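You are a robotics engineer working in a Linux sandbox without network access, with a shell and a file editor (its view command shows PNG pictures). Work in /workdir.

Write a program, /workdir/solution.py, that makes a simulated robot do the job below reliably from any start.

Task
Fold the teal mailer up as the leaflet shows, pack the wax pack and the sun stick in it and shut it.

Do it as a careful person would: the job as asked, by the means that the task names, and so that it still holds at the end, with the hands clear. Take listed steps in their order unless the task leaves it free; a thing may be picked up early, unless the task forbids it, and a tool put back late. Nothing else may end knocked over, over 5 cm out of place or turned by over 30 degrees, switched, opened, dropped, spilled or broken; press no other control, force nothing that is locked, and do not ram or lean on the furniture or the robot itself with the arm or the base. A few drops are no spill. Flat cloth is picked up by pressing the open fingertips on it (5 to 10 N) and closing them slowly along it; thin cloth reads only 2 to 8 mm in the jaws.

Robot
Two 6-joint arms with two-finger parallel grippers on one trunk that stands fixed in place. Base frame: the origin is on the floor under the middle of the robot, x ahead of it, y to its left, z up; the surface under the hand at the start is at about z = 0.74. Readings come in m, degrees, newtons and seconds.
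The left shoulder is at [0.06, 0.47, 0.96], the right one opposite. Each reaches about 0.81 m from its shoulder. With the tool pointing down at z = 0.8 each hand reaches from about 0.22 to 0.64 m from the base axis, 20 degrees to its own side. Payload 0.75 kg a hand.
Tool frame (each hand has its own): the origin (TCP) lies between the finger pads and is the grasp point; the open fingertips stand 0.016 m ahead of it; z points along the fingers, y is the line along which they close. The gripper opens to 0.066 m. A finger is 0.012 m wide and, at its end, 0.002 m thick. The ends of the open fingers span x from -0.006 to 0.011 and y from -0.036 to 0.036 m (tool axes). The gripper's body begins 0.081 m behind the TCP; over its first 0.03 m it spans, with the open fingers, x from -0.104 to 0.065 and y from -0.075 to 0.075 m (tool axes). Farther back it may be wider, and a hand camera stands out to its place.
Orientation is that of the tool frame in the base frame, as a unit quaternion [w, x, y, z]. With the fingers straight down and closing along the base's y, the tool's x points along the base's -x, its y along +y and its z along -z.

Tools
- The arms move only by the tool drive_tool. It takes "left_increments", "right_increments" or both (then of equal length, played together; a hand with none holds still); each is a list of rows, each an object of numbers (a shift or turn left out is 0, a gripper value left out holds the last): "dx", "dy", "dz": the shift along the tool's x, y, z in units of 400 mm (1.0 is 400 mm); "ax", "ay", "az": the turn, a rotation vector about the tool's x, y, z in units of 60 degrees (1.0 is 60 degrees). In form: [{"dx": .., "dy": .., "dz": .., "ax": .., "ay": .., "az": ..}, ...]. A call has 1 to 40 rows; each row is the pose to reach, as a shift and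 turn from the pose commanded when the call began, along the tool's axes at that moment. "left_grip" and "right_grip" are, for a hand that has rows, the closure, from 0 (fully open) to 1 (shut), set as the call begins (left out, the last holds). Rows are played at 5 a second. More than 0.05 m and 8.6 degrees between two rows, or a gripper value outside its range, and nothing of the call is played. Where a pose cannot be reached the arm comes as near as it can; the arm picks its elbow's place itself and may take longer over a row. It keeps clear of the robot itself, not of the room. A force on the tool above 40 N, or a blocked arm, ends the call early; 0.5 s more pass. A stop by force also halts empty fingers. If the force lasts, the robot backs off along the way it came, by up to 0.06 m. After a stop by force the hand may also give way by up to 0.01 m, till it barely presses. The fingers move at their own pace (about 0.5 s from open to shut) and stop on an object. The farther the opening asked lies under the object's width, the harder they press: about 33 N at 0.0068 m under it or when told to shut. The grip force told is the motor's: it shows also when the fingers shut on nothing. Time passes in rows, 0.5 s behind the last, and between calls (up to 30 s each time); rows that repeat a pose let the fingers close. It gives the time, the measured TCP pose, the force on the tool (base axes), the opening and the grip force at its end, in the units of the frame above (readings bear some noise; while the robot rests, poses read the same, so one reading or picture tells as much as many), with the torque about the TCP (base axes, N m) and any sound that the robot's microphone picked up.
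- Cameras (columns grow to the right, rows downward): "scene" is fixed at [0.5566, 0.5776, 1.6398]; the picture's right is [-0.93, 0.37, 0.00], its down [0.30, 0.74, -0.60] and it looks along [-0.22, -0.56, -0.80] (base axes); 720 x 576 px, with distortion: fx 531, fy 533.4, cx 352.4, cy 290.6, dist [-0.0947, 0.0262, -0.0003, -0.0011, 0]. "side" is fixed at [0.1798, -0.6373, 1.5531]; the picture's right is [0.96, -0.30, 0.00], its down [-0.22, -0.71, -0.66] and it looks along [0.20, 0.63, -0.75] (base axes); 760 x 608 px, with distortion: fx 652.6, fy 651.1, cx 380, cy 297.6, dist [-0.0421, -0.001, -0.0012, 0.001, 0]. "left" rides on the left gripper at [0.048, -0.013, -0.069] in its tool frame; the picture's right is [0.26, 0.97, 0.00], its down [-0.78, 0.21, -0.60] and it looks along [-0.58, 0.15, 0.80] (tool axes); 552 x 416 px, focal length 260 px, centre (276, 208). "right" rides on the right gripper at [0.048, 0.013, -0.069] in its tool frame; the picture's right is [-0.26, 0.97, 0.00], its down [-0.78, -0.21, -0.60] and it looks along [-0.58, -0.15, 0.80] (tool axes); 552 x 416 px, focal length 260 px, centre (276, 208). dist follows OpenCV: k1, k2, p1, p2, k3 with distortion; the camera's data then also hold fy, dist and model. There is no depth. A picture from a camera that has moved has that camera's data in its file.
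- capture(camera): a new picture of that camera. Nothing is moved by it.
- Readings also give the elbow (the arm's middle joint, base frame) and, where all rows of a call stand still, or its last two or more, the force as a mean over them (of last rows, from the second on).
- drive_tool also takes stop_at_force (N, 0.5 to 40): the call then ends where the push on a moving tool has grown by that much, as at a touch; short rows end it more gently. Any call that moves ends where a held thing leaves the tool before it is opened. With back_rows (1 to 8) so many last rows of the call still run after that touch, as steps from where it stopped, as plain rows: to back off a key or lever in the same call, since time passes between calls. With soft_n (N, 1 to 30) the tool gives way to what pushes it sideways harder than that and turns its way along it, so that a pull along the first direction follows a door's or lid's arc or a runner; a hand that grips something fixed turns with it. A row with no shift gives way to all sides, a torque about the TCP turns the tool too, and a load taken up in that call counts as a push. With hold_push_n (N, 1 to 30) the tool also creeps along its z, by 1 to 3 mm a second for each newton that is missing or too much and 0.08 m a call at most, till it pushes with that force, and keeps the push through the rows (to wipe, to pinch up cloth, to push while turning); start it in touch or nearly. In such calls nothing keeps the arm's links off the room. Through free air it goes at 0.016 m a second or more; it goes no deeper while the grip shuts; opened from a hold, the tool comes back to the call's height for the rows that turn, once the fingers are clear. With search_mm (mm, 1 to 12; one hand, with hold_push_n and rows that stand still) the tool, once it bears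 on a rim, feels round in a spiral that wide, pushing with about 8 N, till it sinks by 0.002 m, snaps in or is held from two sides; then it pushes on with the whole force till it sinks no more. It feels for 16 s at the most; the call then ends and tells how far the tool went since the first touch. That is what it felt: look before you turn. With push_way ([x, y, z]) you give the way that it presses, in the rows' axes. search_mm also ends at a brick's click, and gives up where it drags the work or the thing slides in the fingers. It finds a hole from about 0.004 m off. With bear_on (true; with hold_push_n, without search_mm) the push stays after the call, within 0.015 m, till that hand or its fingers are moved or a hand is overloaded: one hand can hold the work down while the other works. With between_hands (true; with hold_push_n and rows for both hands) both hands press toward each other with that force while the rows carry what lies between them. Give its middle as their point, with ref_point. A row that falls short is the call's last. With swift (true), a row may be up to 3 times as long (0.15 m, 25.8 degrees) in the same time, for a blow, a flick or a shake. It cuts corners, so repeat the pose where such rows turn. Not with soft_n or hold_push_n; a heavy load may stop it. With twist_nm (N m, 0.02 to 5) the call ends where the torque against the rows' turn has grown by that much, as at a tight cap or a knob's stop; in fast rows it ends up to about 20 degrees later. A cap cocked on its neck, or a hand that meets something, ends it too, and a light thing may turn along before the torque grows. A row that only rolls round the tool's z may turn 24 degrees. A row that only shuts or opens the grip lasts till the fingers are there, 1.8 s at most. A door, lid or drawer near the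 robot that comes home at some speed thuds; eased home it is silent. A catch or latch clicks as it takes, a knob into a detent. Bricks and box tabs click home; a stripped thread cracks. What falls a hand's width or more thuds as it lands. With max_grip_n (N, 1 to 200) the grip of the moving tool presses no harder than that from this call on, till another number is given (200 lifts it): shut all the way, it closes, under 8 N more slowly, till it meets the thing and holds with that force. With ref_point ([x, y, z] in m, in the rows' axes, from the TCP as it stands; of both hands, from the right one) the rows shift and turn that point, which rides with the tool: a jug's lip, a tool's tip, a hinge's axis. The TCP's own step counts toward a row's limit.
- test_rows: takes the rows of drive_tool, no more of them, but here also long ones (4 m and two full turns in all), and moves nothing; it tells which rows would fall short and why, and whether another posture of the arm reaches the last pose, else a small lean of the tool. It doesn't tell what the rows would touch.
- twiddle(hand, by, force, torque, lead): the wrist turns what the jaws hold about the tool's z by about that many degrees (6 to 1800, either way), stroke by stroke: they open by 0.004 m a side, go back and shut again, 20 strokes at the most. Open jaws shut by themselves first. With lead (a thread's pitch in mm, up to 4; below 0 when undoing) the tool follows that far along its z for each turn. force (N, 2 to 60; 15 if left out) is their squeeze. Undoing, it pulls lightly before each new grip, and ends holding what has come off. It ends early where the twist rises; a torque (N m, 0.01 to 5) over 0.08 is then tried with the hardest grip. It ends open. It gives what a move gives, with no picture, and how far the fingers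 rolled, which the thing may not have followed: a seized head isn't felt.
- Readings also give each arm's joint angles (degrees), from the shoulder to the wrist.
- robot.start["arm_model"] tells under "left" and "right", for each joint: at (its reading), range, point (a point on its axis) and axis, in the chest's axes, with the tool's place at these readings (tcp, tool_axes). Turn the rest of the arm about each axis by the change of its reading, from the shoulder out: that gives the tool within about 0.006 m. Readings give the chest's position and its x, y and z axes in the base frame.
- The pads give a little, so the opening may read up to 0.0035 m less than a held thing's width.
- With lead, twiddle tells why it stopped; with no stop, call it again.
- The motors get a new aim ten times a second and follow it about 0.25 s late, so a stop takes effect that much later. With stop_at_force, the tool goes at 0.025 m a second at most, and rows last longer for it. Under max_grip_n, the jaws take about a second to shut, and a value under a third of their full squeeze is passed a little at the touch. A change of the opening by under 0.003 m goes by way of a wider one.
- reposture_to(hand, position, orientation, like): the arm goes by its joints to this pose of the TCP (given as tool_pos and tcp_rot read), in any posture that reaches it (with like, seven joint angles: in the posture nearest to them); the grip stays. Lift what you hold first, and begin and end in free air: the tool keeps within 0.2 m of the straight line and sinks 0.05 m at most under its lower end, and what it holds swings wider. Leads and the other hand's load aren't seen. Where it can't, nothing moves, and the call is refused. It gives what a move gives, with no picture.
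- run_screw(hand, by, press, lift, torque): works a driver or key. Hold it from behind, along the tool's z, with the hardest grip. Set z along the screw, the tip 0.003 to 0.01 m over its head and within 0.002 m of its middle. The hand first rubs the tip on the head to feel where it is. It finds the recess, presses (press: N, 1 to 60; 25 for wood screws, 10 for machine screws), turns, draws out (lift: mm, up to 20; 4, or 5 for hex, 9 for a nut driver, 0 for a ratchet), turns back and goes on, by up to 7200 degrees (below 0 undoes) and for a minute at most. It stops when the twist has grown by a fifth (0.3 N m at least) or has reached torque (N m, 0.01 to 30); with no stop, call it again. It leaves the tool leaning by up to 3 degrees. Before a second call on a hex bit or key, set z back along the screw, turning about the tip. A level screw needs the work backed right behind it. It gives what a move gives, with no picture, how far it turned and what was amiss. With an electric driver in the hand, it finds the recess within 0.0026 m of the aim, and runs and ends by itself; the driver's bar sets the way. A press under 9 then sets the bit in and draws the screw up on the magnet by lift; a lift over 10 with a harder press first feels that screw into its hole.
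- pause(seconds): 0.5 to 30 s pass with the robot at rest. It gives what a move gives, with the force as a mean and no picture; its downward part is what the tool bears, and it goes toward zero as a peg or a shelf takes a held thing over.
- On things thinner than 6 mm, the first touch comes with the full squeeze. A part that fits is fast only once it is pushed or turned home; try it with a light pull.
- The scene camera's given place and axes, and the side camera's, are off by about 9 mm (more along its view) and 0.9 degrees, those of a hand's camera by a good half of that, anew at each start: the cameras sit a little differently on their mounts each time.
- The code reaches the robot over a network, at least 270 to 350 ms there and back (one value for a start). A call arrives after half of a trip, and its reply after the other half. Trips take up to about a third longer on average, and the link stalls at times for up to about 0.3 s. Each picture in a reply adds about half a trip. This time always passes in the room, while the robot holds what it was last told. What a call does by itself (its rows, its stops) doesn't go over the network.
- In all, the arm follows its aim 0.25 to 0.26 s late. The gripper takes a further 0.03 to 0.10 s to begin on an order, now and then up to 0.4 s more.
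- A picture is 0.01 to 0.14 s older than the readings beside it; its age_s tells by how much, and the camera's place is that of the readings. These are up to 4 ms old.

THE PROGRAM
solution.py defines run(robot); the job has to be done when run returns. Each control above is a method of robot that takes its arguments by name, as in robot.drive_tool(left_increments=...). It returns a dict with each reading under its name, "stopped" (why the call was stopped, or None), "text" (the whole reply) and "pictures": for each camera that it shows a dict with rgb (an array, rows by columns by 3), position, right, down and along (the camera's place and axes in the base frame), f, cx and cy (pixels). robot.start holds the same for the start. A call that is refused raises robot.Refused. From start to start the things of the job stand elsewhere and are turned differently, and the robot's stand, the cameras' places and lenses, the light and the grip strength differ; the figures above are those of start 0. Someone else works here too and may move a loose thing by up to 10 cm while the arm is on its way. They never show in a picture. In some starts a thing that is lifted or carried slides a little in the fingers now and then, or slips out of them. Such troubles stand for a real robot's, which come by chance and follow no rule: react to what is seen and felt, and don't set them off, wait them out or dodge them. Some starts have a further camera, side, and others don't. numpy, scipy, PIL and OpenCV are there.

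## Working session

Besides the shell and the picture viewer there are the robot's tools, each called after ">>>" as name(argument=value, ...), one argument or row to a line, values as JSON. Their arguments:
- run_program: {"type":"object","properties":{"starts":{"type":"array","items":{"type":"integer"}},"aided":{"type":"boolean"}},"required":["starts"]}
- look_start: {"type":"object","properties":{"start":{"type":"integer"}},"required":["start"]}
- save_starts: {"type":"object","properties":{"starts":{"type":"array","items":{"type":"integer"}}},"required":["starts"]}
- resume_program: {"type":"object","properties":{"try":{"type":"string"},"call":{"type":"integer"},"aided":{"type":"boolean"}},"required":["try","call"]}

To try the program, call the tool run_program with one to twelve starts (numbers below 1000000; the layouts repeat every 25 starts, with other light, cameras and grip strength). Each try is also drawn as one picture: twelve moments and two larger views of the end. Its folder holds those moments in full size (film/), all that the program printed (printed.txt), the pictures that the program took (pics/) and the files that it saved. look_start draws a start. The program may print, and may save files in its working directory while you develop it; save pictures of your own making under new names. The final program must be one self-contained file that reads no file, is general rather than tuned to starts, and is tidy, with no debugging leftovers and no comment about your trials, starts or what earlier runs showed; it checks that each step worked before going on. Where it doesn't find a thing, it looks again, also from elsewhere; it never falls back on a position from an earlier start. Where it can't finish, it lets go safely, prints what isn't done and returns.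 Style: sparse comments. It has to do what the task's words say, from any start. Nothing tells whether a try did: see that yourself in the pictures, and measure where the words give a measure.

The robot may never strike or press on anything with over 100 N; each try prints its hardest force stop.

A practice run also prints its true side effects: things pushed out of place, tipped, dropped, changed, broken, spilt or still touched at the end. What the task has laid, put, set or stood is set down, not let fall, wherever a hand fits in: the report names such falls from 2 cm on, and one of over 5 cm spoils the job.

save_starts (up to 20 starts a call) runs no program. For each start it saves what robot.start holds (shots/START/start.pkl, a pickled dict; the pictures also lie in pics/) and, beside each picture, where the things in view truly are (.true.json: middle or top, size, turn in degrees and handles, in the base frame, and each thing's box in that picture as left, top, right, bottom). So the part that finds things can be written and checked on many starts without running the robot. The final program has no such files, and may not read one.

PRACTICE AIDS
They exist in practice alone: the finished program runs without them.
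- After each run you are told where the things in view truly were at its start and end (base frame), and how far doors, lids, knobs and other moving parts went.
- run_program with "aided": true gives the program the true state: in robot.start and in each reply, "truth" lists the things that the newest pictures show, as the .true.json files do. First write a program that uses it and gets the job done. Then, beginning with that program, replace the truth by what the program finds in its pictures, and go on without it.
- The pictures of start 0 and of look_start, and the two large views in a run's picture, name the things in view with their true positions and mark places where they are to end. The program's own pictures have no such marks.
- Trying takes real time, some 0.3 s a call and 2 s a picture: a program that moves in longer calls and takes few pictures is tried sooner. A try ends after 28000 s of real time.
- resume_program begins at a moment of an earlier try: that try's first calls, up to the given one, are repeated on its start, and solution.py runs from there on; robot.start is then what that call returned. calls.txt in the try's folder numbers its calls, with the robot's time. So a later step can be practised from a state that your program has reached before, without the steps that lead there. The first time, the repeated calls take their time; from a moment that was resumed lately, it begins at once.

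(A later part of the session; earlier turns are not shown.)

```bash
cd /workdir; cat steps.py
```

```text
BASE = on_table(0, 0, 0)
FLAT = (-100, 40, 0)
def yaw_of(F):
    return np.degrees(np.arctan2(F[1, 0], F[0, 0]))
def drag(rig, F, x, y, centre=45, spread=72, A=FLAT):
    c0 = place(F, [centre * MM, 0, 0])[:2] / MM; c1 = np.array([x + centre, y])
    rest_ = -yaw_of(F); strokes = max(1, np.ceil(abs(rest_) / 62)); angle = rest_ / strokes
    def spot(hand, t, z, push=0):
        a = angle * (t - (0.5 if centre else 1)); s = SIDES[hand]
        p = c0 + t * (c1 - c0) + s * spread * np.array([-sin(a), cos(a)])
        return at(BASE, hand, (p[0], s * p[1], z), A, push=(0, 0, -push))
    rig.move(*[spot(h, 0, 60) for h in HANDS], speed=150)
    rig.move(*[[spot(h, 0, 10), spot(h, 0, 5), spot(h, 0, 5, 10)] for h in HANDS], speed=60)
    rig.move(*[[spot(h, t, 5, 10) for t in np.linspace(0.2, 1, 5)] for h in HANDS], speed=40, hold=1)
    rig.move(*[[spot(h, 1, 7), spot(h, 1, 60)] for h in HANDS], speed=60)
    if DRY: DRY[0] = on_table(x * MM, y * MM, yaw_of(F) + angle)
def hold(rig, F, hand, x, y, force=16, A=FLAT, high=40):
    rig.move(**{hand: [at(F, hand, (x, y, high), A), at(F, hand, (x, y, 9), A)]}, speed=120)
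    rig.move(**{hand: [at(F, hand, (x, y, 5), A), at(F, hand, (x, y, 5), A, push=(0, 0, -force))]}, speed=30)
def let_go(rig, hand, up=40):
    T = rig.arms[hand].goal; z = np.zeros(3)
    rig.move(**{hand: [(shifted(T, 2 * MM * UP), z), (shifted(T, up * MM * UP), z)]}, speed=60)
def moment(t, length):
    return length * 0.0095 * (10 + min(t, 18 + 0.4 * t))
def wall_arc(F, hand, end, t, y, inward=0, extra=0):
    if end > 0:
        r, A = 63 + 42, (-85, np.interp(t, (0, 40), (58, 68)), np.interp(t, (10, 90), (-90, 0)))
    else:
        r, A = 47, (np.interp(t, (10, 60), (-90, -80)), np.interp(t, (10, 50), (58, 64)), -90)
    f = moment(t, 160) / r + extra; n = 2 if end > 0 else 2 + 3 * sin(t)
    return at(F, hand, (end * (49 + r * cos(t) + n * sin(t)), y, max(2.5, 1.3 + r * sin(t) - n * cos(t))), A, 33, (-end * f * sin(t), -inward, f * cos(t)))
def lift_wall(rig, F, hand, end):
    A = (-90, 58, -90); x, edge, y = (160, 126, 70) if end > 0 else (-90, 125, 84)
    rig.move(**{hand: [at(F, hand, (x, edge + 20, 20), A, 33), at(F, hand, (x, edge + 8, 3), A, 33)]}); rig.settle(hand)
    rig.move(**{hand: [at(F, hand, (x, edge - 6, 2), A, 33), wall_arc(F, hand, end, 0, y, 1)]}, speed=30); show(rig, hand, F, 33, 'under')
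    for ts in ((10, 20, 30), (45, 60, 75) if end > 0 else (45, 62)):
        rig.move(**{hand: [wall_arc(F, hand, end, t, y, 2 * (end < 0)) for t in ts]}, speed=50); show(rig, hand, F, 33, ts[-1])
    rig.move(**{hand: [wall_arc(F, hand, end, t, y, extra=-0.5) for t in ((60, 45, 28) if end > 0 else (40, 20))]}, speed=80); tell(rig, 'back', (hand, 'scene'))
def crease_wall(rig, F, hand, end):
    y = 67 if end > 0 else 62
    rig.move(**{hand: wall_arc(F, hand, end, 25 if end > 0 else 18, y)}, speed=60); show(rig, hand, F, 33, 'in')
    for ts in ((45, 60, 75), (90, 105, 120), (135, 148)):
        rig.move(**{hand: [wall_arc(F, hand, end, t, y) for t in ts]}, speed=50); show(rig, hand, F, 33, ts[-1], (hand, 'side'))
    rig.move(**{hand: wall_arc(F, hand, end, 155, y, extra=2)}, speed=40, hold=8); show(rig, hand, F, 33, 155, (hand, 'side'))
    rig.move(**{hand: [wall_arc(F, hand, end, t, y) for t in (140, 120, 100, 85, 70, 60)] + [wall_arc(F, hand, end, 60, 150)]}, speed=100); tell(rig, 'back', (hand, 'side', 'scene'))
def wall(rig, end):
    F = true_frame(rig, ('scene',))
    rig.grip(left=66, right=0)
    x, hinge, length = (168, 72, 54) if end > 0 else (-75, 80, 45)
    hold(rig, F, 'right', x, 40, 18, (-90 if end > 0 else -105, 40, 0))
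    crank(rig, F, 'left', (x, hinge), (0, 1), length, 60 if end > 0 else 40)
    checkpoint(rig, f'c{end}')
    wall2(rig, F, end)
def wall2(rig, F, end):
    let_go(rig, 'right', 15); hold(rig, F, 'right', -24, 15, 25, (-88, 27, 0), 20)
    F = true_frame(rig, ('left', 'scene'))
    lift_wall(rig, F, 'left', end)
    checkpoint(rig, f'l{end}')
def crank(rig, F, hand, hinge, way, length, top=55, A=(-90, 45, -90), width=66):
    way = np.array([*way, 0.0])
    def spot(r, z, inward=0, down=0):
        return at(F, hand, np.array([*hinge, z]) + r * way, A, -np.sign(A[2]) * width / 2, -inward * way - down * UP)
    def arc(t, r, push=0):
        return spot(r * cos(t), 1.3 + r * sin(t), push * cos(t), push * sin(t))
    rig.move(**{hand: [spot(length + 12, 40), spot(length + 7, 7)]}, speed=120); rig.settle(hand)
    rig.move(**{hand: [spot(length + 5, 0.5), spot(length + 5, 0.5, 0, 6), spot(length, 1, 10, 5), arc(0, length, 8)]}, speed=15, hold=1)
    print('edge', tipof(rig, hand, F, -np.sign(A[2]) * width / 2))
    rig.move(**{hand: [arc(t, length, 7) for t in np.linspace(10, top, 6)]}, speed=25); tell(rig, 'cranked', (hand,))
    rig.move(**{hand: [arc(top - 10, length + 8), arc(top / 3, length + 10)]}, speed=40); tell(rig, 'released', (hand,))

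def crease_front(rig):
    hand = 'left'; y = -15
    let_go(rig, 'right', 15)
    F = true_frame(rig, ('left', 'scene'))
    rig.move(left=[at(F, hand, (-92, 135, 14), (-88, 58, -90), 33), at(F, hand, (-92, 150, 60), (-88, 50, -90), 33)])
    hold(rig, F, 'right', -5, 143, 25, high=20)
    rig.grip(left=0); expect({'left': ['front']}, F=20, lfe=17)
    rig.move(left=[at(F, hand, (-90, 110, 80), (-45, 5, -45)), at(F, hand, (-112, y, 60), (0, 16, 0)), at(F, hand, (-118, y, 6), (0, 16, 0))]); rig.settle(hand)
    def arc(t, extra=0):
        f = moment(t, 160) / 50 + extra; u = np.array([-cos(t), 0, sin(t)]); n = np.array([sin(t), 0, cos(t)])
        p = np.array([-49, y, 1.3]) + (63 * u - [6, 0, 17] if t < 85 else 47 * u - 5 * n)
        return at(F, hand, p, (0, np.interp(t, (20, 90), (16, 25)), 0), push=f * n - 3 * u * (t < 65))
    for ts in ((20, 35, 48, 60), (75, 90, 105, 120), (135, 146)):
        rig.move(left=[arc(t) for t in ts], speed=40); show(rig, hand, F, 0, ts[-1], (hand, 'side'))
    rig.move(left=arc(148, 4), speed=40, hold=8); show(rig, hand, F, 0, 150, (hand, 'side'))
    rig.move(left=[arc(t, -2) for t in (135, 115, 95, 75, 66)] + [at(F, hand, (-90, y, 90), (0, 16, 0))], speed=80); tell(rig, 'back', (hand, 'side', 'scene'))
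    let_go(rig, 'right', 40)
IN = (0, 10, 180)
def fold_ear(rig, F, hand, end, t):
    u, n = np.array([end * cos(t), 0, sin(t)]), np.array([-end * sin(t), 0, cos(t)])
    def spot(inside, y, e=0, push=(0, 0, 0), r=17):
        if end > 0: A = (np.interp(e, (0, 45, 90, 140), (-90, -80, -68, -61)), 51, np.interp(e, (30, 90, 130), (-45, -65, -80)))
        else: A = (np.interp(e, (45, 90, 130, 162), (-82, -84, -92, -106)), 53, np.interp(e, (90, 130), (-28, -20)))
        return at(F, hand, np.maximum(np.array([end * 49, y, 1.3]) + r * u + inside * n, (-999, 0, 16)), A, 0, push)
    def arc(e):
        s = np.interp(e, (60, 130), (33, 26))
        return spot(s * sin(e) - 1.3 * cos(e) - 5 * np.tanh(3 * cos(e)), 80 + s * cos(e) + 1.3 * sin(e), e, moment(e, 58) / s * (cos(e) * n - [0, sin(e), 0]))
    rig.move(**{hand: spot(10, 200, 0, r=70)}, spin=45)
    expect({hand: ['ear']})
    rig.move(**{hand: [spot(-22, 150, r=25), spot(-22, 115)]}); rig.settle(hand, within=2)
    for es in ((0, 20, 45, 70, 95), (120, 140), (155, 170 if end > 0 else 163)):
        rig.move(**{hand: [arc(e) for e in es]}, speed=40); show(rig, hand, F, 0, es[-1], (hand, OTHER[hand]))
    rig.move(**{hand: [arc(e) for e in (150, 120, 90)] + [spot(30, 150, 50, r=25), spot(20, 190, 50, r=90)]}, speed=80); tell(rig, 'out', (hand, 'scene'))
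def hold_inside(rig, F, hand, force=22):
    rig.move(**{hand: at(F, hand, (-40, 200, 110), (-30, 10, 120))}, spin=45)
    rig.move(**{hand: at(F, hand, (-10, 120, 85), IN)}, spin=45)
    rig.grip(**{hand: 30}); hold(rig, F, hand, -3, 34, force, IN, 80)
def leave_inside(rig, F, hand):
    let_go(rig, hand, 80)
    rig.move(**{hand: at(F, hand, (-20, 200, 100), IN)})
def fold_ears(rig, hand):
    F, K = state(rig, 'scene', 'side'); other = OTHER[hand]
    rig.move(**{hand: at(F, hand, (-30, 200, 100), (-90, 40, -90))}, spin=45)
    hold_inside(rig, F, other)
    for end in (1, -1):
        F, K = state(rig, hand, 'scene')
        fold_ear(rig, F, hand, end, K['B' if end > 0 else 'F'])
        expect(**{hand[0] + ('be' if end > 0 else 'fe'): 90})
    leave_inside(rig, F, other); rig.grip(**{other: 0})
def flap(o, t, i, r):
    """Point (y, z) on the inner wall's outer face, and the way in which it folds."""
    u = lambda a: np.array([cos(a), sin(a)])
    n = u(o + t + i + 90)
    return np.array([83.2, 1.3]) + 63.2 * u(o) + 6.8 * u(o + t) + r * u(o + t + i) - 1.3 * n, n
def nudge_front(rig, F, hand):
    A = (-80, 45, -90)
    rig.move(**{hand: [at(F, hand, (-95, 130, 80), A), at(F, hand, (-95, 60, 48), A)]})
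    expect({hand: ['front']})
    rig.move(**{hand: [at(F, hand, (-56, 60, 50), A), at(F, hand, (-50, 60, 50), A)]}, speed=40); show(rig, hand, F, 0, 'nudge')
    rig.move(**{hand: [at(F, hand, (-85, 60, 50), A), at(F, hand, (-90, 150, 90), A)]}); expect(F=82)
def raise_side(rig, F, hand):
    A = (-88, 45, -90); x = -28; s = hand[0]
    def spot(y, z, push=(0, 0)):
        return at(F, hand, (x, y, z), A, 33, (0, *push))
    def arc(t, push=0, r=63.7):
        return spot(150 + r * cos(t), 1.3 + r * sin(t), (-push * cos(t), -push * sin(t)))
    expect({hand: ['inner', 'top', 'outer']})
    rig.move(**{hand: [spot(226, 40), spot(221, 7)]}, speed=120); rig.settle(hand)
    rig.move(**{hand: [spot(219, 0.5), spot(219, 0.5, (0, -6)), spot(213.7, 1, (-10, -5)), arc(0, 8)]}, speed=15, hold=1); show(rig, hand, F, 33)
    rig.move(**{hand: [arc(t, 7) for t in (10, 20, 30, 40)] + [arc(48, 3, 60)]}, speed=25); show(rig, hand, F, 33, 'cranked')
    A = (-88, 52, -90)
    rig.move(**{hand: [arc(35, r=68), arc(15, r=72), spot(224, 4), spot(219, 2.5), spot(198, 2.5)]}, speed=50); show(rig, hand, F, 33, 'under')
    for ocs in (((3, 10, 12, 44), (20, 12, 12, 44)), ((40, 14, 14, 44), (60, 16, 16, 44), (85, 18, 18, 44))):
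        rig.move(**{hand: [spot(*flap(*oc)[0], flap(*oc)[1]) for oc in ocs]}, speed=50); show(rig, hand, F, 33, str(ocs[-1]), (hand, 'scene'))
    rig.move(**{hand: [spot(115, 105), spot(165, 95), spot(215, 80)]}); tell(rig, 'released', (hand, 'scene'))
    expect(**{s + 'o': 45, s + 't': 10, s + 'i': 12})
ROLL = (0, 22, 180)
def roll_side(rig, F, hand, K):
    s = hand[0]; w = 36; x = -2
    def spot(y, z, push=(0, 0)):
        return at(F, hand, (x, y, z), ROLL, w / 2, (0, *push))
    o, t, i = K[s + 'o'], K[s + 't'], K[s + 'i']
    y, z = flap(o, t, i, 62)[0][0], flap(o, t, i, 15)[0][1]
    rig.move(**{hand: [at(F, hand, (x - 20, y + 85, z + 30), ROLL), spot(y + 35, z)]}, spin=40, **{hand + '_grip': 1 - w / 66}); show(rig, hand, F, w / 2, 'before')
    for ocs in (((65, 15, 15, 18), (90, 25, 15, 18)), ((90, 50, 15, 18), (90, 75, 15, 18)), ((90, 88, 15, 19), (90, 88, 35, 24))):
        rig.move(**{hand: [spot(*flap(*oc)[0], 2 * flap(*oc)[1]) for oc in ocs]}, speed=30); show(rig, hand, F, w / 2, str(ocs[-1]), (hand,))
    rig.move(**{hand: spot(55, 34, (0, -2))}, speed=30); show(rig, hand, F, w / 2, 'down', (hand,))
def pinch_side(rig, F, hand):
    A = (0, 17, 180); x = 6
    def rocked(phi, push=0):
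        T, p = at(F, hand, (x, 80, 14), A, push=(0, 0, -push))
        return about(place(T, TIP), F[:3, 0] * np.radians(-SIDES[hand] * phi)) @ T, p
    rig.move(**{hand: at(F, hand, (x, 54, 12), A, 16)}, speed=25, **{hand + '_grip': 1 - 32 / 66}); show(rig, hand, F, 16, 'deep', (hand,))
    rig.move(**{hand: rocked(0)}, speed=15, hold=3, max_grip_n=200, **{hand + '_grip': 1}); show(rig, hand, F, 0, 'shut'); print(rig.arms[hand].width)
    for phi in (-10,):
        rig.move(**{hand: rocked(phi, 10)}, hold=2); show(rig, hand, F, 0, 'rock in'); print(rig.arms[hand].width)
    rig.move(**{hand: rocked(0)}, **{hand + '_grip': 1 - 25 / 66}); tell(rig, 'open', (hand,))
    rig.move(**{hand: [at(F, hand, (x, 80, 85), ROLL), at(F, hand, (-30, 190, 120), ROLL)]}); tell(rig, 'done', (hand, 'scene'))
CLAMP = (-90, 42, 180)
def clamp_front(rig, F, hand, t):
    x = -49 - 55 * cos(t)
    rig.move(**{hand: at(F, hand, (x - 10, 110, 110), CLAMP)}, spin=40, **{hand + '_grip': 0.5})
    expect({hand: ['front']})
    rig.move(**{hand: [at(F, hand, (x, 40, 80), CLAMP), at(F, hand, (x, 26, 49), CLAMP)]}, speed=60); rig.settle(hand)
    rig.grip(**{hand: 0}); expect(F=90); show(rig, hand, F, 0, 'clamped'); print(rig.arms[hand].width)
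    T, _ = at(F, hand, (x, 26, 49), CLAMP)
    rig.move(**{hand: (T, -10 * UP)}); show(rig, hand, F, 0, 'pressed')
def unclamp(rig, F, hand):
    rig.move(**{hand: (rig.arms[hand].goal, 0 * UP)}); rig.grip(**{hand: 30})
    rig.move(**{hand: [at(F, hand, (-52, 45, 85), CLAMP), at(F, hand, (-60, 150, 110), CLAMP)]})
def side_wall(rig, hand):
    other = OTHER[hand]; F, K = state(rig, 'scene', 'side')
    rig.move(**{hand: at(F, hand, (-30, 240, 90), (-88, 45, -90))}, spin=40, **{hand + '_grip': 0})
    clamp_front(rig, F, other, K['F'])
    F, K = state(rig, 'scene', other)
    if K['B'] < 82: nudge_back(rig, F, hand); rig.grip(**{hand: 66})
    checkpoint(rig, hand[0] + 'n')
    side_wall2(rig, hand, F, K)
def side_wall2(rig, hand, F, K):
    other = OTHER[hand]
    raise_side(rig, F, hand); checkpoint(rig, hand[0] + 'a')
    K.update({hand[0] + 'o': 43, hand[0] + 't': 9, hand[0] + 'i': 9})
    F, K = state(rig, 'scene', hand, other)
    roll_side(rig, F, hand, K); checkpoint(rig, hand[0] + 'b')
    expect(**{hand[0] + k: v for k, v in dict(o=90, t=62, i=62).items()})
    pinch_side(rig, F, hand)
    expect(**{hand[0] + k: 90 for k in 'oti'})
    unclamp(rig, F, other)
def nudge_back(rig, F, hand):
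    A = (-112, 50, -90)
    spot = lambda x, y, z: at(F, hand, (x, y, z), A)
    rig.move(**{hand: [spot(115, 170, 70), spot(90, 70, 48)]}, **{hand + '_grip': 1}); expect({hand: ['back']})
    rig.move(**{hand: spot(55, 70, 48)}, speed=40); show(rig, hand, F, 0, 'nudge', (hand,))
    rig.move(**{hand: [spot(90, 70, 48), spot(110, 170, 70), spot(80, 250, 100)]}); tell(rig, 'nudged', (hand, 'scene')); expect({hand: ['inner', 'outer', 'top']}, B=84)

ITEMS = {'sun stick': (74, 34, 18), 'wax pack': (70, 48, 20)}
PACK = (0, 14, 180)
def find_item(rig, name):
    t = true_state(rig, ('scene',))[name]
    return on_table(*t['centre'][:2], t['yaw'])
def pack(rig, F, hand, name, y, shove=0):
    arm = rig.arms[hand]; width = ITEMS[name][1]; lying = find_item(rig, name)
    over = at(F, hand, (-20, 200, 115), PACK)
    wrist = arm.solve(over[0], arm.aimed)[5]
    ways = []
    for half in (0, 180):
        T = lying @ on_table(0, 0, half); T[2, 3] = TABLE
        try: ways.append((abs(arm.solve(at(T, hand, (0, 0, 8), PACK)[0], arm.aimed)[5] - wrist), half, T))
        except Trouble: pass
    T = min(ways)[2]
    rig.move(**{hand: at(T, hand, (2, 0, 110), PACK)}, spin=45, **{hand + '_grip': 0})
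    rig.move(**{hand: [at(T, hand, (2, 0, 30), PACK), at(T, hand, (2, 0, 9), PACK)]}, speed=70); rig.settle(hand)
    rig.drive({hand: [arm.command] * 7}, max_grip_n=20, **{hand + '_grip': 1}); print('grip', arm.width)
    rig.move(**{hand: [at(T, hand, (2, 0, 115), PACK), over, at(F, hand, (7, y, 100), PACK)]}, spin=45); print('grip', arm.width)
    rig.move(**{hand: at(F, hand, (7, y, 20), PACK)}, speed=60); rig.settle(hand)
    rig.move(**{hand: at(F, hand, (7, y, 11), PACK)}, speed=30); show(rig, hand, F, 0, 'set', (hand,))
    rig.grip(**{hand: width + 5})
    if shove:
        f = width / 2 + 2.5; edge = y - width / 2
        rig.move(**{hand: [at(F, hand, (7, y, 34), PACK)] + [at(F, hand, (5, *p), PACK, -f) for p in ((edge - 14, 34), (edge - 14, 10), (edge - 5 + shove, 10), (edge - 14, 10), (edge - 14, 100))]}, speed=50)
    else: rig.move(**{hand: at(F, hand, (7, y, 100), PACK)})
    rig.move(**{hand: over})
    t = true_state(rig, ('scene', hand)).get(name)
    if t: print(name, place(inv(F), t['centre']) / MM, wrap(t['yaw'] - yaw_of(F)), t['tilt'])
WING = (-90, 67, 180)
def lid_x(K):
    return 49 + 63 * cos(K['B'])
def bear(rig, hand, force):
    rig.move(**{hand: (rig.arms[hand].goal, -force * UP)})
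def grip_lid(rig, F, hand, K):
    x = lid_x(K); expect({hand: ['lid', 'tuck']}); A = (-90, 52, 180)
    rig.move(**{hand: [at(F, hand, (-20, 230, 170), (-80, 45, 180)), at(F, hand, (x, 150, 190), A)]}, spin=45, **{hand + '_grip': 0.1})
    rig.move(**{hand: [at(F, hand, (x, 70, 170), A), at(F, hand, (x, 10, 151), A)]}, speed=80); rig.settle(hand, within=2)
    rig.grip(**{hand: 0}); bear(rig, hand, 15); show(rig, hand, F, 0, 'lid held'); print(rig.arms[hand].width)
def release_lid(rig, F, hand, K):
    bear(rig, hand, 0); T = rig.arms[hand].goal; rig.grip(**{hand: 50}, rows=2)
    rig.move(**{hand: [(shifted(T, F[:3, :3] @ [0, SIDES[hand] * 0.07, 0.025]), 0 * UP), at(F, hand, (lid_x(K), 160, 185), WING)]})
def on_wing(F, hand, K, a, w, s=40):
    return at(F, hand, (lid_x(K) - s * sin(a) + 3.6 * cos(a) - 1.2, 72 + s * cos(a) + 3.5 * sin(a), 106), WING, w / 2, (-cos(a), -sin(a), 0))
def release_wing(rig, F, hand, K):
    bear(rig, hand, 0); w = 60
    rig.move(**{hand: on_wing(F, hand, K, 130, w)}, speed=60, **{hand + '_grip': 1 - w / 66})
    rig.move(**{hand: [on_wing(F, hand, K, 95, w), on_wing(F, hand, K, 60, w), at(F, hand, (lid_x(K) - 5, 170, 150), WING)]})
def fold_wing(rig, F, hand, K):
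    x = lid_x(K); w = 56; z = 106
    expect({hand: ['lid', 'wing']})
    rig.move(**{hand: at(F, hand, (x + 22, 170, 150), WING, w / 2)}, spin=45, **{hand + '_grip': 1 - w / 66})
    rig.move(**{hand: at(F, hand, (x + 18, 112, z), WING, w / 2)}); rig.settle(hand, within=2); show(rig, hand, F, w / 2, 'behind')
    for angles in ((0, 25, 50), (75, 100), (125, 150, 165)):
        rig.move(**{hand: [on_wing(F, hand, K, a, w) for a in angles]}, speed=40); show(rig, hand, F, w / 2, angles[-1])
    rig.move(**{hand: at(F, hand, (x - 1.5, 32, z), WING)}, speed=45, hold=4, **{hand + '_grip': 1}); bear(rig, hand, 15); show(rig, hand, F, 0, 'pinched'); print(rig.arms[hand].width)
def lid_frame(K, a):
    """Ridge of the tuck with the lid `a` degrees open."""
    return np.array([lid_x(K) - 94.5 * cos(a), 64 + 94.5 * sin(a)])
def leaning(forward, inward):
    """Angles of a tool that points down, leans by so much and closes along x."""
    R = aim([np.tan(np.radians(forward)), -np.tan(np.radians(inward)), -1], [-1, 0, 0])
    heading, tilt = np.degrees(np.arctan2(R[1, 2], R[0, 2])), np.degrees(np.arccos(-R[2, 2]))
    return heading, tilt, np.degrees(turn_of(pointing(heading, tilt).T @ R)[2])
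def on_tuck(F, hand, K, a, fold, s=34, off=4.5, y=25):
    u = np.array([-cos(a - fold), sin(a - fold)]); n = np.array([u[1], -u[0]])
    p = lid_frame(K, a) + s * u + off * n
    A = leaning(np.interp(a, (30, 90), (22, 0)), np.interp(a - fold, (-80, 0, 60), (15, 28, 38)))
    return at(F, hand, (p[0], y, p[1]), A, push=(-1.5 * n[0], 0, -1.5 * n[1]))
def hold_wall(rig, F, hand):
    A = (-90, 48, 90); expect({hand: ['top', 'outer']})
    rig.move(**{hand: at(F, hand, (-30, 190, 130), A)}, spin=45, **{hand + '_grip': 1})
    rig.move(**{hand: at(F, hand, (-15, 81, 76), A)}); rig.settle(hand)
    rig.move(**{hand: [at(F, hand, (-15, 81, 67), A), at(F, hand, (-15, 81, 67), A, push=(0, 0, -12))]}, speed=30); show(rig, hand, F, 0, 'holding')
def fold_tuck(rig, F, hand, K):
    x = lid_x(K); A = (-90, TT, 180)
    def turned(fold, y=49, z=191):
        T, push = at(F, hand, (x, y, z), A)
        return about(place(F, np.array([x, 0, 158.5]) * MM), -F[:3, 1] * np.radians(fold)) @ T, push
    bear(rig, hand, 0); expect({hand: ['tuck'], OTHER[hand]: ['lid', 'wing']})
    rig.move(**{hand: [at(F, hand, (x, 60, 185), (-90, 60, 180)), turned(0)]}, **{hand + '_grip': 0.6}); rig.settle(hand, within=2)
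    rig.grip(**{hand: 0})
    for folds in ((20, 40, 60), (80, 100, 118)):
        rig.move(**{hand: [turned(f) for f in folds]}, spin=40); show(rig, hand, F, 0, folds[-1], (hand, 'scene'))
    rig.move(**{hand: [turned(f) for f in (100, 85, 70)]}, spin=40); rig.grip(**{hand: 30}, rows=2)
    rig.move(**{hand: turned(70, 140, 215)}); expect(Tk=68); tell(rig, 'tuck', (hand, 'scene'))
TT = 76
SPAN = 38
def on_lid(F, hand, K, a, e, forward, off=2.5, push=1.0):
    n = np.array([sin(a), cos(a)]); p = lid_frame(K, a) + e * np.array([cos(a), -sin(a)]) + off * n
    return at(F, hand, (p[0], 20, p[1]), leaning(forward, np.interp(a, (30, 90), (15, 32))), -SPAN / 2, (-push * n[0], 0, -push * n[1]))
def astride(F, hand, K, a, fold):
    forward = np.interp(a, (25, 50, 90), (28, 8, -8))
    n = np.array([sin(a - fold), cos(a - fold)]); jaws = np.array([cos(forward), sin(forward)])
    e = (2.5 + SPAN * jaws @ n - 2.5 * cos(fold)) / -sin(fold)
    return on_lid(F, hand, K, a, e, forward)
def shut_lid(rig, F, hand, K):
    other = OTHER[hand]
    hold_wall(rig, F, other); expect({hand: ['tuck'], other: ['top', 'outer']})
    F, K = state(rig, other, 'scene'); a, f = 180 - K['B'] - K['Lid'], K['Tk']
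    rig.move(**{hand: [at(F, hand, (20, 150, 225), leaning(0, 45)), on_lid(F, hand, K, a, -38, -8, 7)]}, spin=45, **{hand + '_grip': 1 - SPAN / 66}); rig.settle(hand, within=2)
    expect({hand: ['tuck', 'lid', 'wing'], other: ['top', 'outer']})
    rig.move(**{hand: [on_lid(F, hand, K, a, -16, -8, 7), on_lid(F, hand, K, a, 8, -8, 5)]}, speed=30); show(rig, hand, F, 0, 'on', (hand, other, 'scene'))
    for part in (((78, 108), (66, 110)), ((54, 110), (42, 110)), ((34, 110), (25, 106))):
        rig.move(**{hand: [astride(F, hand, K, a, f) for a, f in part]}, speed=30); show(rig, hand, F, 0, str(part[-1]), (hand, other, 'scene'))
    rig.move(**{hand: [on_lid(F, hand, K, 22, 26, 10), on_lid(F, hand, K, 16, 22, -4)]}, speed=30); show(rig, hand, F, 0, 'turned', (hand, other, 'scene'))
    checkpoint(rig, 'u')
    rig.move(**{hand: [on_lid(F, hand, K, 7, 22, -8), on_lid(F, hand, K, -1, 22, -8, push=6)]}, speed=20, hold=15); show(rig, hand, F, 0, 'pressed', (hand, other, 'scene'))
    let_go(rig, hand, 80); let_go(rig, other, 60); tell(rig, 'end', (hand, other, 'scene'))
    rig.robot.pause(seconds=20); tell(rig, 'later', (hand, other, 'scene'))
def close_up(rig):
    F, K = state(rig, 'scene', 'left', 'right')
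    grip_lid(rig, F, 'right', K)
    fold_wing(rig, F, 'left', K); expect(lw=172); checkpoint(rig, 'v')
    close_up2(rig)
def close_up2(rig):
    F, K = state(rig, 'scene', 'right')
    fold_tuck(rig, F, 'right', K)
    F, K = state(rig, 'right', 'scene'); fold_wing(rig, F, 'right', K); expect({'left': ['wing', 'lid'], 'right': ['wing', 'lid']}, rw=172)
    release_wing(rig, F, 'right', K); expect(rw=100); release_wing(rig, F, 'left', K); expect(lw=100); tell(rig, 'wings free', ('left', 'scene')); checkpoint(rig, 'w')
    F, K = state(rig, 'left', 'scene'); shut_lid(rig, F, 'left', K)
```

```bash
cd /workdir; cat dev.py build.py dry.py load.py mm.py
```

```text
# ---- development only ----
import pickle, base64, zlib, time
np.set_printoptions(precision=1, suppress=True, linewidth=170)
SHORT = {'front wall': 'F', 'back wall': 'B', 'lid': 'Lid', 'tuck flap': 'Tk'}
for _h in HANDS:
    for _n, _k in (('front ear', 'fe'), ('back ear', 'be'), ('outer wall', 'o'), ('wall top', 't'), ('inner wall', 'i'), ('lid wing', 'w')):
        SHORT[_h + ' ' + _n] = _h[0] + _k
class Spy:
    def __init__(s, robot, calls=0):
        s.robot = robot; s.start = robot.start; s.Refused = robot.Refused; s.calls = calls; s.truth = robot.start.get('truth'); s.last = None
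    def __getattr__(s, name):
        def call(**kw):
            r = getattr(s.robot, name)(**kw); s.calls += 1
            if r.get('truth') and name == 'capture': s.truth = r['truth']
            if name != 'capture':
                s.last = r
                if r['text'].split('\n')[0][:5] != 'clock' and (s.calls in VERBOSE or any(k in r['text'] for k in ('short', 'commanded', 'reach'))): print('   TEXT', s.calls, r['text'][:r['text'].find('clock')][:400])
                if s.calls in VERBOSE: print(r['text'][:900], {k: v for k, v in r.items() if k not in ('text', 'pictures', 'truth')}.keys())
                for l in r['text'].split('\n'):
                    if any(k in l.lower() for k in ('click', 'sound', 'thud', 'crack', 'heard')): print('   SOUND', l, [k for k in r if 'sound' in k or 'hear' in k])
            return r
        return call
def true_state(rig, cams=('scene',)):
    T = {}
    for c in cams:
        rig.look(c)
        for t in rig.robot.truth or []: T[t['name']] = t
    return T
def tell(rig, tag='', cams=('scene',)):
    T = true_state(rig, cams); m = T.get('teal mailer')
    a = {SHORT[n[12:]]: t['now'] for n, t in T.items() if 'now' in t}
    print(f'[{rig.robot.calls}] {tag}:', ' '.join(f'{k}={a[k]:.0f}' for k in SHORT.values() if k in a and abs(a[k]) > 2.6 and k not in QUIET),
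          '|', f"{m['centre'][0] * 1000:.0f} {m['centre'][1] * 1000:.0f} {wrap(m['yaw'] + 90):.0f}/{m['tilt']}" if m else '', '?' + ','.join(k for k in SHORT.values() if k not in a) if SHOW_HIDDEN else '')
    return a
SHOW_HIDDEN = False
QUIET = []
VERBOSE = []
def tipof(rig, hand, frame, finger=0.0):
    return place(inv(frame) @ rig.arms[hand].now, TIP + [0, SIDES[hand] * finger * MM, 0]) / MM * [1, SIDES[hand], 1]
def checkpoint(rig, name, **extra):
    st = {k: v for k, v in rig.__dict__.items() if k not in ('robot', 'arms', 'views')}
    views = []
    for p, *rest_ in rig.views:
        views.append(({k: v for k, v in p.__dict__.items() if k != 'rgb'}, *rest_))
    pickle.dump((rig.robot.calls, st, {h: a.__dict__ for h, a in rig.arms.items()}, views, extra), open(f'ck_{name}.pkl', 'wb'))
    print('checkpoint', name, 'call', rig.robot.calls)
def restore(robot):
    calls, st, arms, views, extra = pickle.loads(zlib.decompress(base64.b64decode(STATE)))
    rig = Rig.__new__(Rig); rig.__dict__.update(st); rig.robot = Spy(robot, calls); rig.arms = {}; rig.views = []
    for h, d in arms.items():
        rig.arms[h] = Arm.__new__(Arm); rig.arms[h].__dict__.update({'push': np.zeros(3), **d})
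    for d, *rest_ in views:
        p = Picture.__new__(Picture); p.__dict__.update(d); rig.views.append((p, *rest_))
    return rig, extra

def true_frame(rig, cams=('scene',)):
    m = true_state(rig, cams)['teal mailer']
    return on_table(m['centre'][0], m['centre'][1], m['yaw'] + 90)
DRY = None
def show(rig, hand, F, finger=0.0, tag='', cams=None):
    a = rig.arms[hand]; s = [1, SIDES[hand], 1]
    goal = place(inv(F) @ a.goal, TIP + [0, SIDES[hand] * finger * MM, 0]) / MM * s
    print('   tip', tipof(rig, hand, F, finger), 'miss', tipof(rig, hand, F, finger) - goal, 'f', np.round(a.force @ F[:3, :3] * s))
    o = rig.arms[OTHER[hand]]
    if np.any(o.push) and 0: print('      holder', tipof(rig, o.hand, F), 'f', np.round(o.force), 'lag', np.degrees(o.command - o.q))
    if tag != '': tell(rig, tag, cams or (hand,))
def expect(*a, **k): pass
KNOWN = {}
def state(rig, *cams):
    T = true_state(rig, cams or ('scene',)); m = T.get('teal mailer')
    KNOWN.update({SHORT[n[12:]]: t['now'] for n, t in T.items() if 'now' in t})
    if m: KNOWN['frame'] = on_table(m['centre'][0], m['centre'][1], m['yaw'] + 90)
    return KNOWN['frame'], KNOWN
#!/usr/bin/env python3
"""build.py exp.py [run_dir ckname]  -> solution.py (dev build)"""
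import sys,glob,base64,zlib,pickle
src=''.join(open(f).read() for f in sorted(glob.glob('/workdir/src/[a-y]_*.py')))+open('/workdir/dev.py').read()+open('/workdir/steps.py').read()
if len(sys.argv)>2:
    d=glob.glob(f'/workdir/runs/{sys.argv[2]}*/ck_{sys.argv[3]}.pkl')[0]; b=open(d,'rb').read()
    src+='STATE = %r\n'%base64.b64encode(zlib.compress(b)).decode(); print(d.split('/')[-2],'call',pickle.loads(b)[0])
src+=open(sys.argv[1]).read(); compile(src,'s','exec'); open('/workdir/solution.py','w').write(src)
#!/usr/bin/env python3
"""Kinematic dry run of solution.py: reach, joint limits, singularity, table/platform/hand clearance."""
import sys, numpy as np, itertools
ns = {}; exec(open('/workdir/solution.py').read(), ns)
place, MM, TIP = ns['place'], ns['MM'], ns['TIP']
def box(x, y, z, step=7):
    return np.array(list(itertools.product(*[np.linspace(a, b, max(2, int(abs(b - a) / step) + 1)) for a, b in (x, y, z)])))
def cloud(hand, w):
    s = 1 if hand == 'left' else -1; P = {}
    F = []
    for z in np.linspace(12, -72, 18):
        t = min(1, (17 - z) / 62)
        for x in np.linspace(-1.4 - 23.6 * t, 8.8 + 21.2 * t, 2 + int(7 * t)):
            for y in np.linspace(5.4 * t, 2 + 28 * t, 2 + int(2 * t)): F += [(x, w / 2 + y, z), (x, -w / 2 - y, z)]
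    P['finger'] = np.array(F); P['rail'] = box((-20, 30), (-77, 77), (-98, -72)); P['body'] = box((-25, 30), (-35, 35), (-190, -98))
    P['cam'] = box((40, 68), (-s * 13 - 12, -s * 13 + 12), (-92, -68)); P['stalk'] = box((-110, -60), (-22, 22), (-135, -90))
    return np.vstack(list(P.values())) * MM, np.concatenate([[k] * len(v) for k, v in P.items()])
from scipy.spatial import cKDTree
import cv2
def card_points():
    out = {}
    for n, (*_, o) in ns['PANELS'].items():
        c = np.float32(o[:, :2] / MM); lo, hi = c.min(0), c.max(0)
        P = [(x, y) for x in np.arange(lo[0], hi[0], 5) for y in np.arange(lo[1], hi[1], 5) if cv2.pointPolygonTest(c, (float(x), float(y)), False) >= 0]
        P += [a + t * (b - a) for a, b in zip(c, np.roll(c, -1, 0)) for t in np.arange(0, 1, 4 / np.linalg.norm(b - a))]
        out[n] = np.c_[np.array(P), np.full(len(P), 1.3)] * MM
    return out
CP = card_points(); FOLDS = {}; TOUCH = {}
LONG = {'F': 'front', 'B': 'back', 'Lid': 'lid', 'Tk': 'tuck', **{h[0] + k: f'{h} {n}' for h in ('left', 'right') for k, n in dict(fe='front ear', be='back ear', o='outer', t='top', i='inner', w='wing').items()}}
def expect(touch=None, **folds):
    FOLDS.update({LONG.get(k, k): v for k, v in folds.items()})
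    if touch is not None: TOUCH.clear(); TOUCH.update(touch)
ns['expect'] = expect
def drive(self, paths, **o):
    T = ns['panel_poses'](FOLDS); card = np.vstack([place(frame[0] @ T[n], P) for n, P in CP.items()]); label = np.concatenate([[n] * len(P) for n, P in CP.items()])
    up = card[:, 2] > 0.748; trees = {}
    for h in self.arms:
        use = up & np.array([not any(k in n for k in TOUCH.get(h, ())) for n in label]); trees[h] = (cKDTree(card[use]), label[use]) if use.any() else None
    self.robot.calls += (len(next(iter(paths.values()))) + 39) // 40
    for h in self.arms:
        if h + '_grip' in o: self.arms[h].width = 0.066 * (1 - o[h + '_grip'])
    W = {}; C = {h: cloud(h, a.width / MM) for h, a in self.arms.items()}
    def worst(k, v, info, lim):
        if v < lim and (k not in W or v < W[k][0]): W[k] = (round(float(v), 1), info)
    n = len(next(iter(paths.values())))
    for i in range(n):
        pts = {}
        for h, a in self.arms.items():
            if h in paths:
                q = paths[h][i] - a.strain(a.aimed, a.push) * (i == n - 1); q = q if i == n - 1 or not np.any(np.abs(a.push) > 8) else a.aimed
                worst(h + ' qstep', -np.degrees(np.abs(q - a.q).max()), i, -25); a.q = q
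                m = np.degrees(np.minimum(q - a.range[:, 0], a.range[:, 1] - q)); worst(h + ' limit', m.min(), (int(m.argmin()), np.degrees(q).round()), 4)
                worst(h + ' singular', abs(np.degrees(q[4])), np.degrees(q).round(), 18)
            P = pts[h] = place(a.now, C[h][0]); names = C[h][1]
            if h in paths:
                d = np.where(names == 'finger', 1, P[:, 2] - 0.74); worst(h + ' table', d.min() / MM, names[d.argmin()], 4)
                d = np.maximum(P[:, 0] - 0.178, P[:, 2] - 0.835); worst(h + ' platform', d.min() / MM, names[d.argmin()], 12)
                if trees[h]:
                    d, j = trees[h][0].query(P, distance_upper_bound=0.007)
                    for k in np.nonzero(d < 0.007)[0]: worst(f'{h[0]}:{names[k]}-{trees[h][1][j[k]]}', d[k] / MM, i, 7)
        d, j = cKDTree(pts['left']).query(pts['right']); worst('hands', d.min() / MM, (C['left'][1][j[d.argmin()]], C['right'][1][d.argmin()]), 25)
    for h in paths: self.arms[h].q = self.arms[h].aimed.copy()
    if W:
        f = sys._getframe(1)
        while f.f_code.co_name in ('move', 'grip', 'settle'): f = f.f_back
        print(f'  !{f.f_code.co_name}:{f.f_lineno}', '; '.join(f'{k} {v[0]} {v[1]}' for k, v in W.items()).replace('np.str_', ''))
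    return {'stopped': None}
ns['Rig'].drive = drive
_move = ns['Rig'].move
def move(self, left=None, right=None, **k):
    for (h, a), way in zip(self.arms.items(), (left, right)):
        if way is not None:
            T, q = a.goal, a.aimed
            for B, _ in way if isinstance(way, list) else [way]:
                b = a.solve(B, q); ang = ns['gap'](T, B)[1]; sw = np.degrees(np.abs(b - q))[3:].max()
                if sw > 1.5 * ang + 45: f = sys._getframe(1); print(f'  !{f.f_code.co_name}:{f.f_lineno} {h} SWING {sw:.0f} for {ang:.0f}', np.degrees(q).round(), np.degrees(b).round())
                T, q = B, b
    return _move(self, left, right, **k)
ns['Rig'].move = move
ns['tell'] = lambda rig, tag='', *a, **k: {}
ns['checkpoint'] = lambda *a, **k: None
ns['Rig'].look = lambda *a: None
frame = [ns['on_table'](*map(float, sys.argv[1:4]))]
ns['true_frame'] = lambda rig, *a: frame[0]
ns['DRY'] = frame
ns['state'] = lambda rig, *a: (frame[0], {k: FOLDS.get(v, 0) for k, v in LONG.items()})
ns['true_state'] = lambda *a: {'wax pack': dict(centre=[0.418, 0.376, 0.75], yaw=-17, tilt=0), 'sun stick': dict(centre=[0.482, -0.311, 0.749], yaw=-20, tilt=0)}
class R:
    start = {}; Refused = Exception
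    def pause(self, **k): return {}
expect(**{k: float(v) for k, v in (a.split('=') for a in sys.argv[4:])})
ns['run'](R())
import glob,pickle,json,time
exec(''.join(open(f).read() for f in sorted(glob.glob('/workdir/src/[a-y]_*.py'))))
np.set_printoptions(precision=1,suppress=True,linewidth=180)
def start(s): return pickle.load(open(f'/workdir/shots/{s}/start.pkl','rb'))

def truth(i):
    T={}
    for f in glob.glob(f'/workdir/shots/{i}/pics/*.true.json'):
        d=json.load(open(f)); d=d if isinstance(d,list) else d['things']
        for t in d: T[t['name']]=t
    return T
#!/usr/bin/env python3
"""mm.py run n [cols] [width] [pattern] [skip]: last n pictures; fixed-camera ones are cropped round the mailer."""
import sys,glob,json,cv2,numpy as np
run=sorted(glob.glob(f'/workdir/runs/{sys.argv[1]}*'))[-1]; a=sys.argv[2:]+[None]*5
n=int(a[0]); cols=int(a[1] or 4); W=int(a[2] or 400); pat=a[3] or ''; skip=int(a[4] or 0)
fs=[f for f in sorted(glob.glob(run+'/pics/*.png'),key=lambda f:int(f.split('/')[-1].split('_')[0])) if any(p in f.split('/')[-1] for p in pat.split(','))]; fs=fs[len(fs)-n-skip:len(fs)-skip] if len(fs)>=n+skip else fs
T=[]
for f in fs:
    im=cv2.imread(f); name=f.split('/')[-1][:-4]
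    if 'scene' in name or 'side' in name:
        d=json.load(open(f[:-4]+'.json')); p=np.array([0.39,0,0.8])-d['position']; z=p@d['along']
        c=np.array([p@d['right'],p@d['down']])/z*d['f']+[d['cx'],d['cy']]; w=0.56/z*d['f']
        M=np.array([[W/w,0,W/2-c[0]*W/w],[0,W/w,W*3/8-c[1]*W/w]]); im=cv2.warpAffine(im,M,(W,W*3//4),flags=cv2.INTER_CUBIC)
    else: im=cv2.resize(im,(W,W*3//4),interpolation=cv2.INTER_AREA)
    im=np.uint8(255*(im/255.)**0.7); cv2.putText(im,name,(2,12),0,0.45,(0,255,255),1); T.append(im)
while len(T)%cols: T.append(T[0]*0)
cv2.imwrite('/workdir/tmp/m.png',np.vstack([np.hstack(T[i:i+cols]) for i in range(0,len(T),cols)]))
```

```bash
cd /workdir; for f in x9.py x10.py x11.py x12.py x13.py x14.py x15.py x16.py x17.py x18.py; do echo "--- $f"; cat $f; done; ls runs | tail -50 | tr '\n' ' '; ls runs/043*; ls runs/043*/pics | head -20; cat runs/043*/pics/$(ls runs/043*/pics | grep json | head -1)
```

```text
--- x9.py
def run(robot):
    rig, _ = restore(robot)
    rng = np.random.default_rng(1); log = []
    for P, A in (((450, 170, 90), (-90, 58, -90)), ((330, 170, 110), (-90, 45, 0)), ((400, 160, 120), (-90, 10, -90)), ((400, 300, 100), (0, 0, 0))):
        rig.move(*[at(BASE, h, P, A) for h in HANDS], speed=150)
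        for i in range(14):
            d = rng.normal(size=3) * 16
            paths = {}
            for h, arm in rig.arms.items():
                q = arm.solve(at(BASE, h, P + d, np.array(A) + rng.normal(size=3) * 2)[0], arm.aimed)[0]
                paths[h] = [arm.aimed + (q - arm.aimed) * t for t in np.linspace(0.2, 1, 5)]; arm.aimed = q; arm.lead = np.zeros(6)
            before = {h: a.q.copy() for h, a in rig.arms.items()}
            rig.drive(paths)
            log.append({h: (before[h], a.aimed.copy(), a.q.copy(), a.force.copy(), a.chain(a.q)[1]) for h, a in rig.arms.items()})
    pickle.dump(log, open('log.pkl', 'wb'))
--- x10.py
def run(robot):
    rig, _ = restore(robot)
    F = true_frame(rig, ('left', 'scene'))
    let_go(rig, 'right', 60); hold(rig, F, 'right', 5, 25, 14, (-10, 40, 0), 70)
    raise_wall(rig, F, 'left', 1)
    checkpoint(rig, 'a')
    let_go(rig, 'right', 60); rig.grip(left=0)
    F = true_frame(rig, ('left', 'scene'))
    hold(rig, F, 'right', 0, 140, 22, high=80)
    crease_wall(rig, F, 'left', 1)
    checkpoint(rig, 'b')
--- x11.py
def run(robot):
    rig, _ = restore(robot)
    wall(rig, 1)
    rig.grip(left=0)
    drag(rig, true_frame(rig), 400, 0, 0, 130)
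    rig.move(left=at(BASE, 'left', (330, 230, 70), (-90, 45, -90)), right=at(BASE, 'right', (340, 150, 70), FLAT))
    checkpoint(rig, 'd')
    wall(rig, -1)
--- x12.py
def run(robot):
    rig, _ = restore(robot)
    wall2(rig, true_frame(rig), -1)
    crease_front(rig)
    checkpoint(rig, 'f')
--- x13.py
def run(robot):
    rig, _ = restore(robot)
    F, K = state(rig)
    rig.move(left=at(F, 'left', (-80, 130, 110), (-40, 5, 0)))
    fold_ears(rig, 'left')
    checkpoint(rig, 'e1')
    fold_ears(rig, 'right')
    checkpoint(rig, 'e2')
    side_wall(rig, 'right')
    checkpoint(rig, 's1')
--- x14.py
def run(robot):
    rig, _ = restore(robot)
    F, K = state(rig, 'right', 'scene')
    rig.move(right=at(F, 'right', (40, 250, 100), (-100, 45, -90), 33))
    nudge_back(rig, F, 'right')
    F, K = state(rig, 'right', 'scene'); K.setdefault('ro', 33)
    roll_side(rig, F, 'right', K); checkpoint(rig, 'rb')
    pinch_side(rig, F, 'right')
    unclamp(rig, F, 'left')
    checkpoint(rig, 's1')
--- x15.py
def run(robot):
    rig, _ = restore(robot)
    KNOWN.update(F=69, B=62, ro=0, rt=0, ri=0, lo=0, lt=0, li=0)
    side_wall2(rig, 'right', *state(rig))
    checkpoint(rig, 's1')
--- x16.py
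def run(robot):
    rig, _ = restore(robot); hand = 'right'
    F, K = state(rig, 'scene', hand)
    A = (0, 19, 180); x = 5
    rig.move(**{hand: at(F, hand, (x, 54, 12), A, 16)}, speed=25, **{hand + '_grip': 1 - 32 / 66}); show(rig, hand, F, 16, 'deep', (hand,))
    rig.move(**{hand: at(F, hand, (x, 80, 13), A)}, speed=15, hold=3, max_grip_n=200, **{hand + '_grip': 1}); show(rig, hand, F, 0, 'shut'); print(rig.arms[hand].width)
    def rocked(phi, push=0):
        T, p = at(F, hand, (x, 80, 13), A, push=(0, 0, -push))
        return about(place(T, TIP), F[:3, 0] * np.radians(-SIDES[hand] * phi)) @ T, p
    if rig.arms[hand].width > 0.012:
        rig.move(**{hand: rocked(10)}, hold=2); show(rig, hand, F, 0, 'rock out'); print(rig.arms[hand].width)
    rig.move(**{hand: rocked(0, 10)}, hold=2); show(rig, hand, F, 0, 'down'); print(rig.arms[hand].width)
    rig.move(**{hand: rocked(-8, 10)}, hold=2); show(rig, hand, F, 0, 'rock in'); print(rig.arms[hand].width)
    rig.move(**{hand: rocked(0)})
    rig.grip(**{hand: 25}); tell(rig, 'open', (hand,))
    rig.move(**{hand: [at(F, hand, (x, 80, 85), ROLL), at(F, hand, (-30, 150, 110), ROLL)]}); tell(rig, 'done', (hand, 'scene'))
    checkpoint(rig, 'rc')
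--- x17.py
def run(robot):
    rig, _ = restore(robot)
    KNOWN.update(F=88, B=84)
    F, K = state(rig, 'scene')
    unclamp(rig, F, 'left')
    side_wall(rig, 'left'); checkpoint(rig, 's2')
    F, K = state(rig, 'scene'); expect({})
    rig.move(left=at(F, 'left', (-30, 260, 130), PACK), spin=45)
    pack(rig, F, 'right', 'sun stick', 20, 14)
    pack(rig, F, 'left', 'wax pack', 13); checkpoint(rig, 'p')
    close_up(rig)
--- x18.py
def run(robot):
    rig, _ = restore(robot)
    KNOWN.update(F=88, B=84, Lid=5, Tk=62); QUIET.extend('lfe lbe rfe rbe lo li ro ri lt rt'.split())
    F, K = state(rig, 'left', 'scene'); shut_lid(rig, F, 'left', K)
003_start20 004_start18 004_start6 005_start18 006_start18 007_start6 008_start6 009_start6 010_start6 011_start6 012_start6 013_start6 014_start6 015_start6 016_start6 017_start6 018_start6 019_start6 020_start6 021_start6 022_start6 023_start6 024_start6 025_start6 026_start6 027_start6 028_start6 029_start6 030_start6 031_start6 032_start6 033_start6 034_start6 035_start6 036_start6 037_start6 038_start6 039_start6 040_start6 041_start6 042_start6 043_start6 calls.txt
ck_u.pkl
film
film.png
pics
printed.txt
solution.py
573_scene.json
573_scene.png
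574_left.json
574_left.png
575_scene.json
575_scene.png
581_right.json
581_right.png
582_right.json
582_right.png
583_scene.json
583_scene.png
590_left.json
590_left.png
591_right.json
591_right.png
592_scene.json
592_scene.png
594_left.json
594_left.png
{"position": [0.1647, 0.8453, 1.7996], "right": [-0.9521, -0.3058, 0.0], "down": [-0.2292, 0.7135, -0.6622], "along": [0.2025, -0.6304, -0.7494], "f": 705.3, "cx": 352.4, "cy": 290.6, "fy": 708.5, "dist": [-0.0947, 0.0262, -0.0003, -0.0011, 0], "model": "radial", "age_s": 0.086}
```

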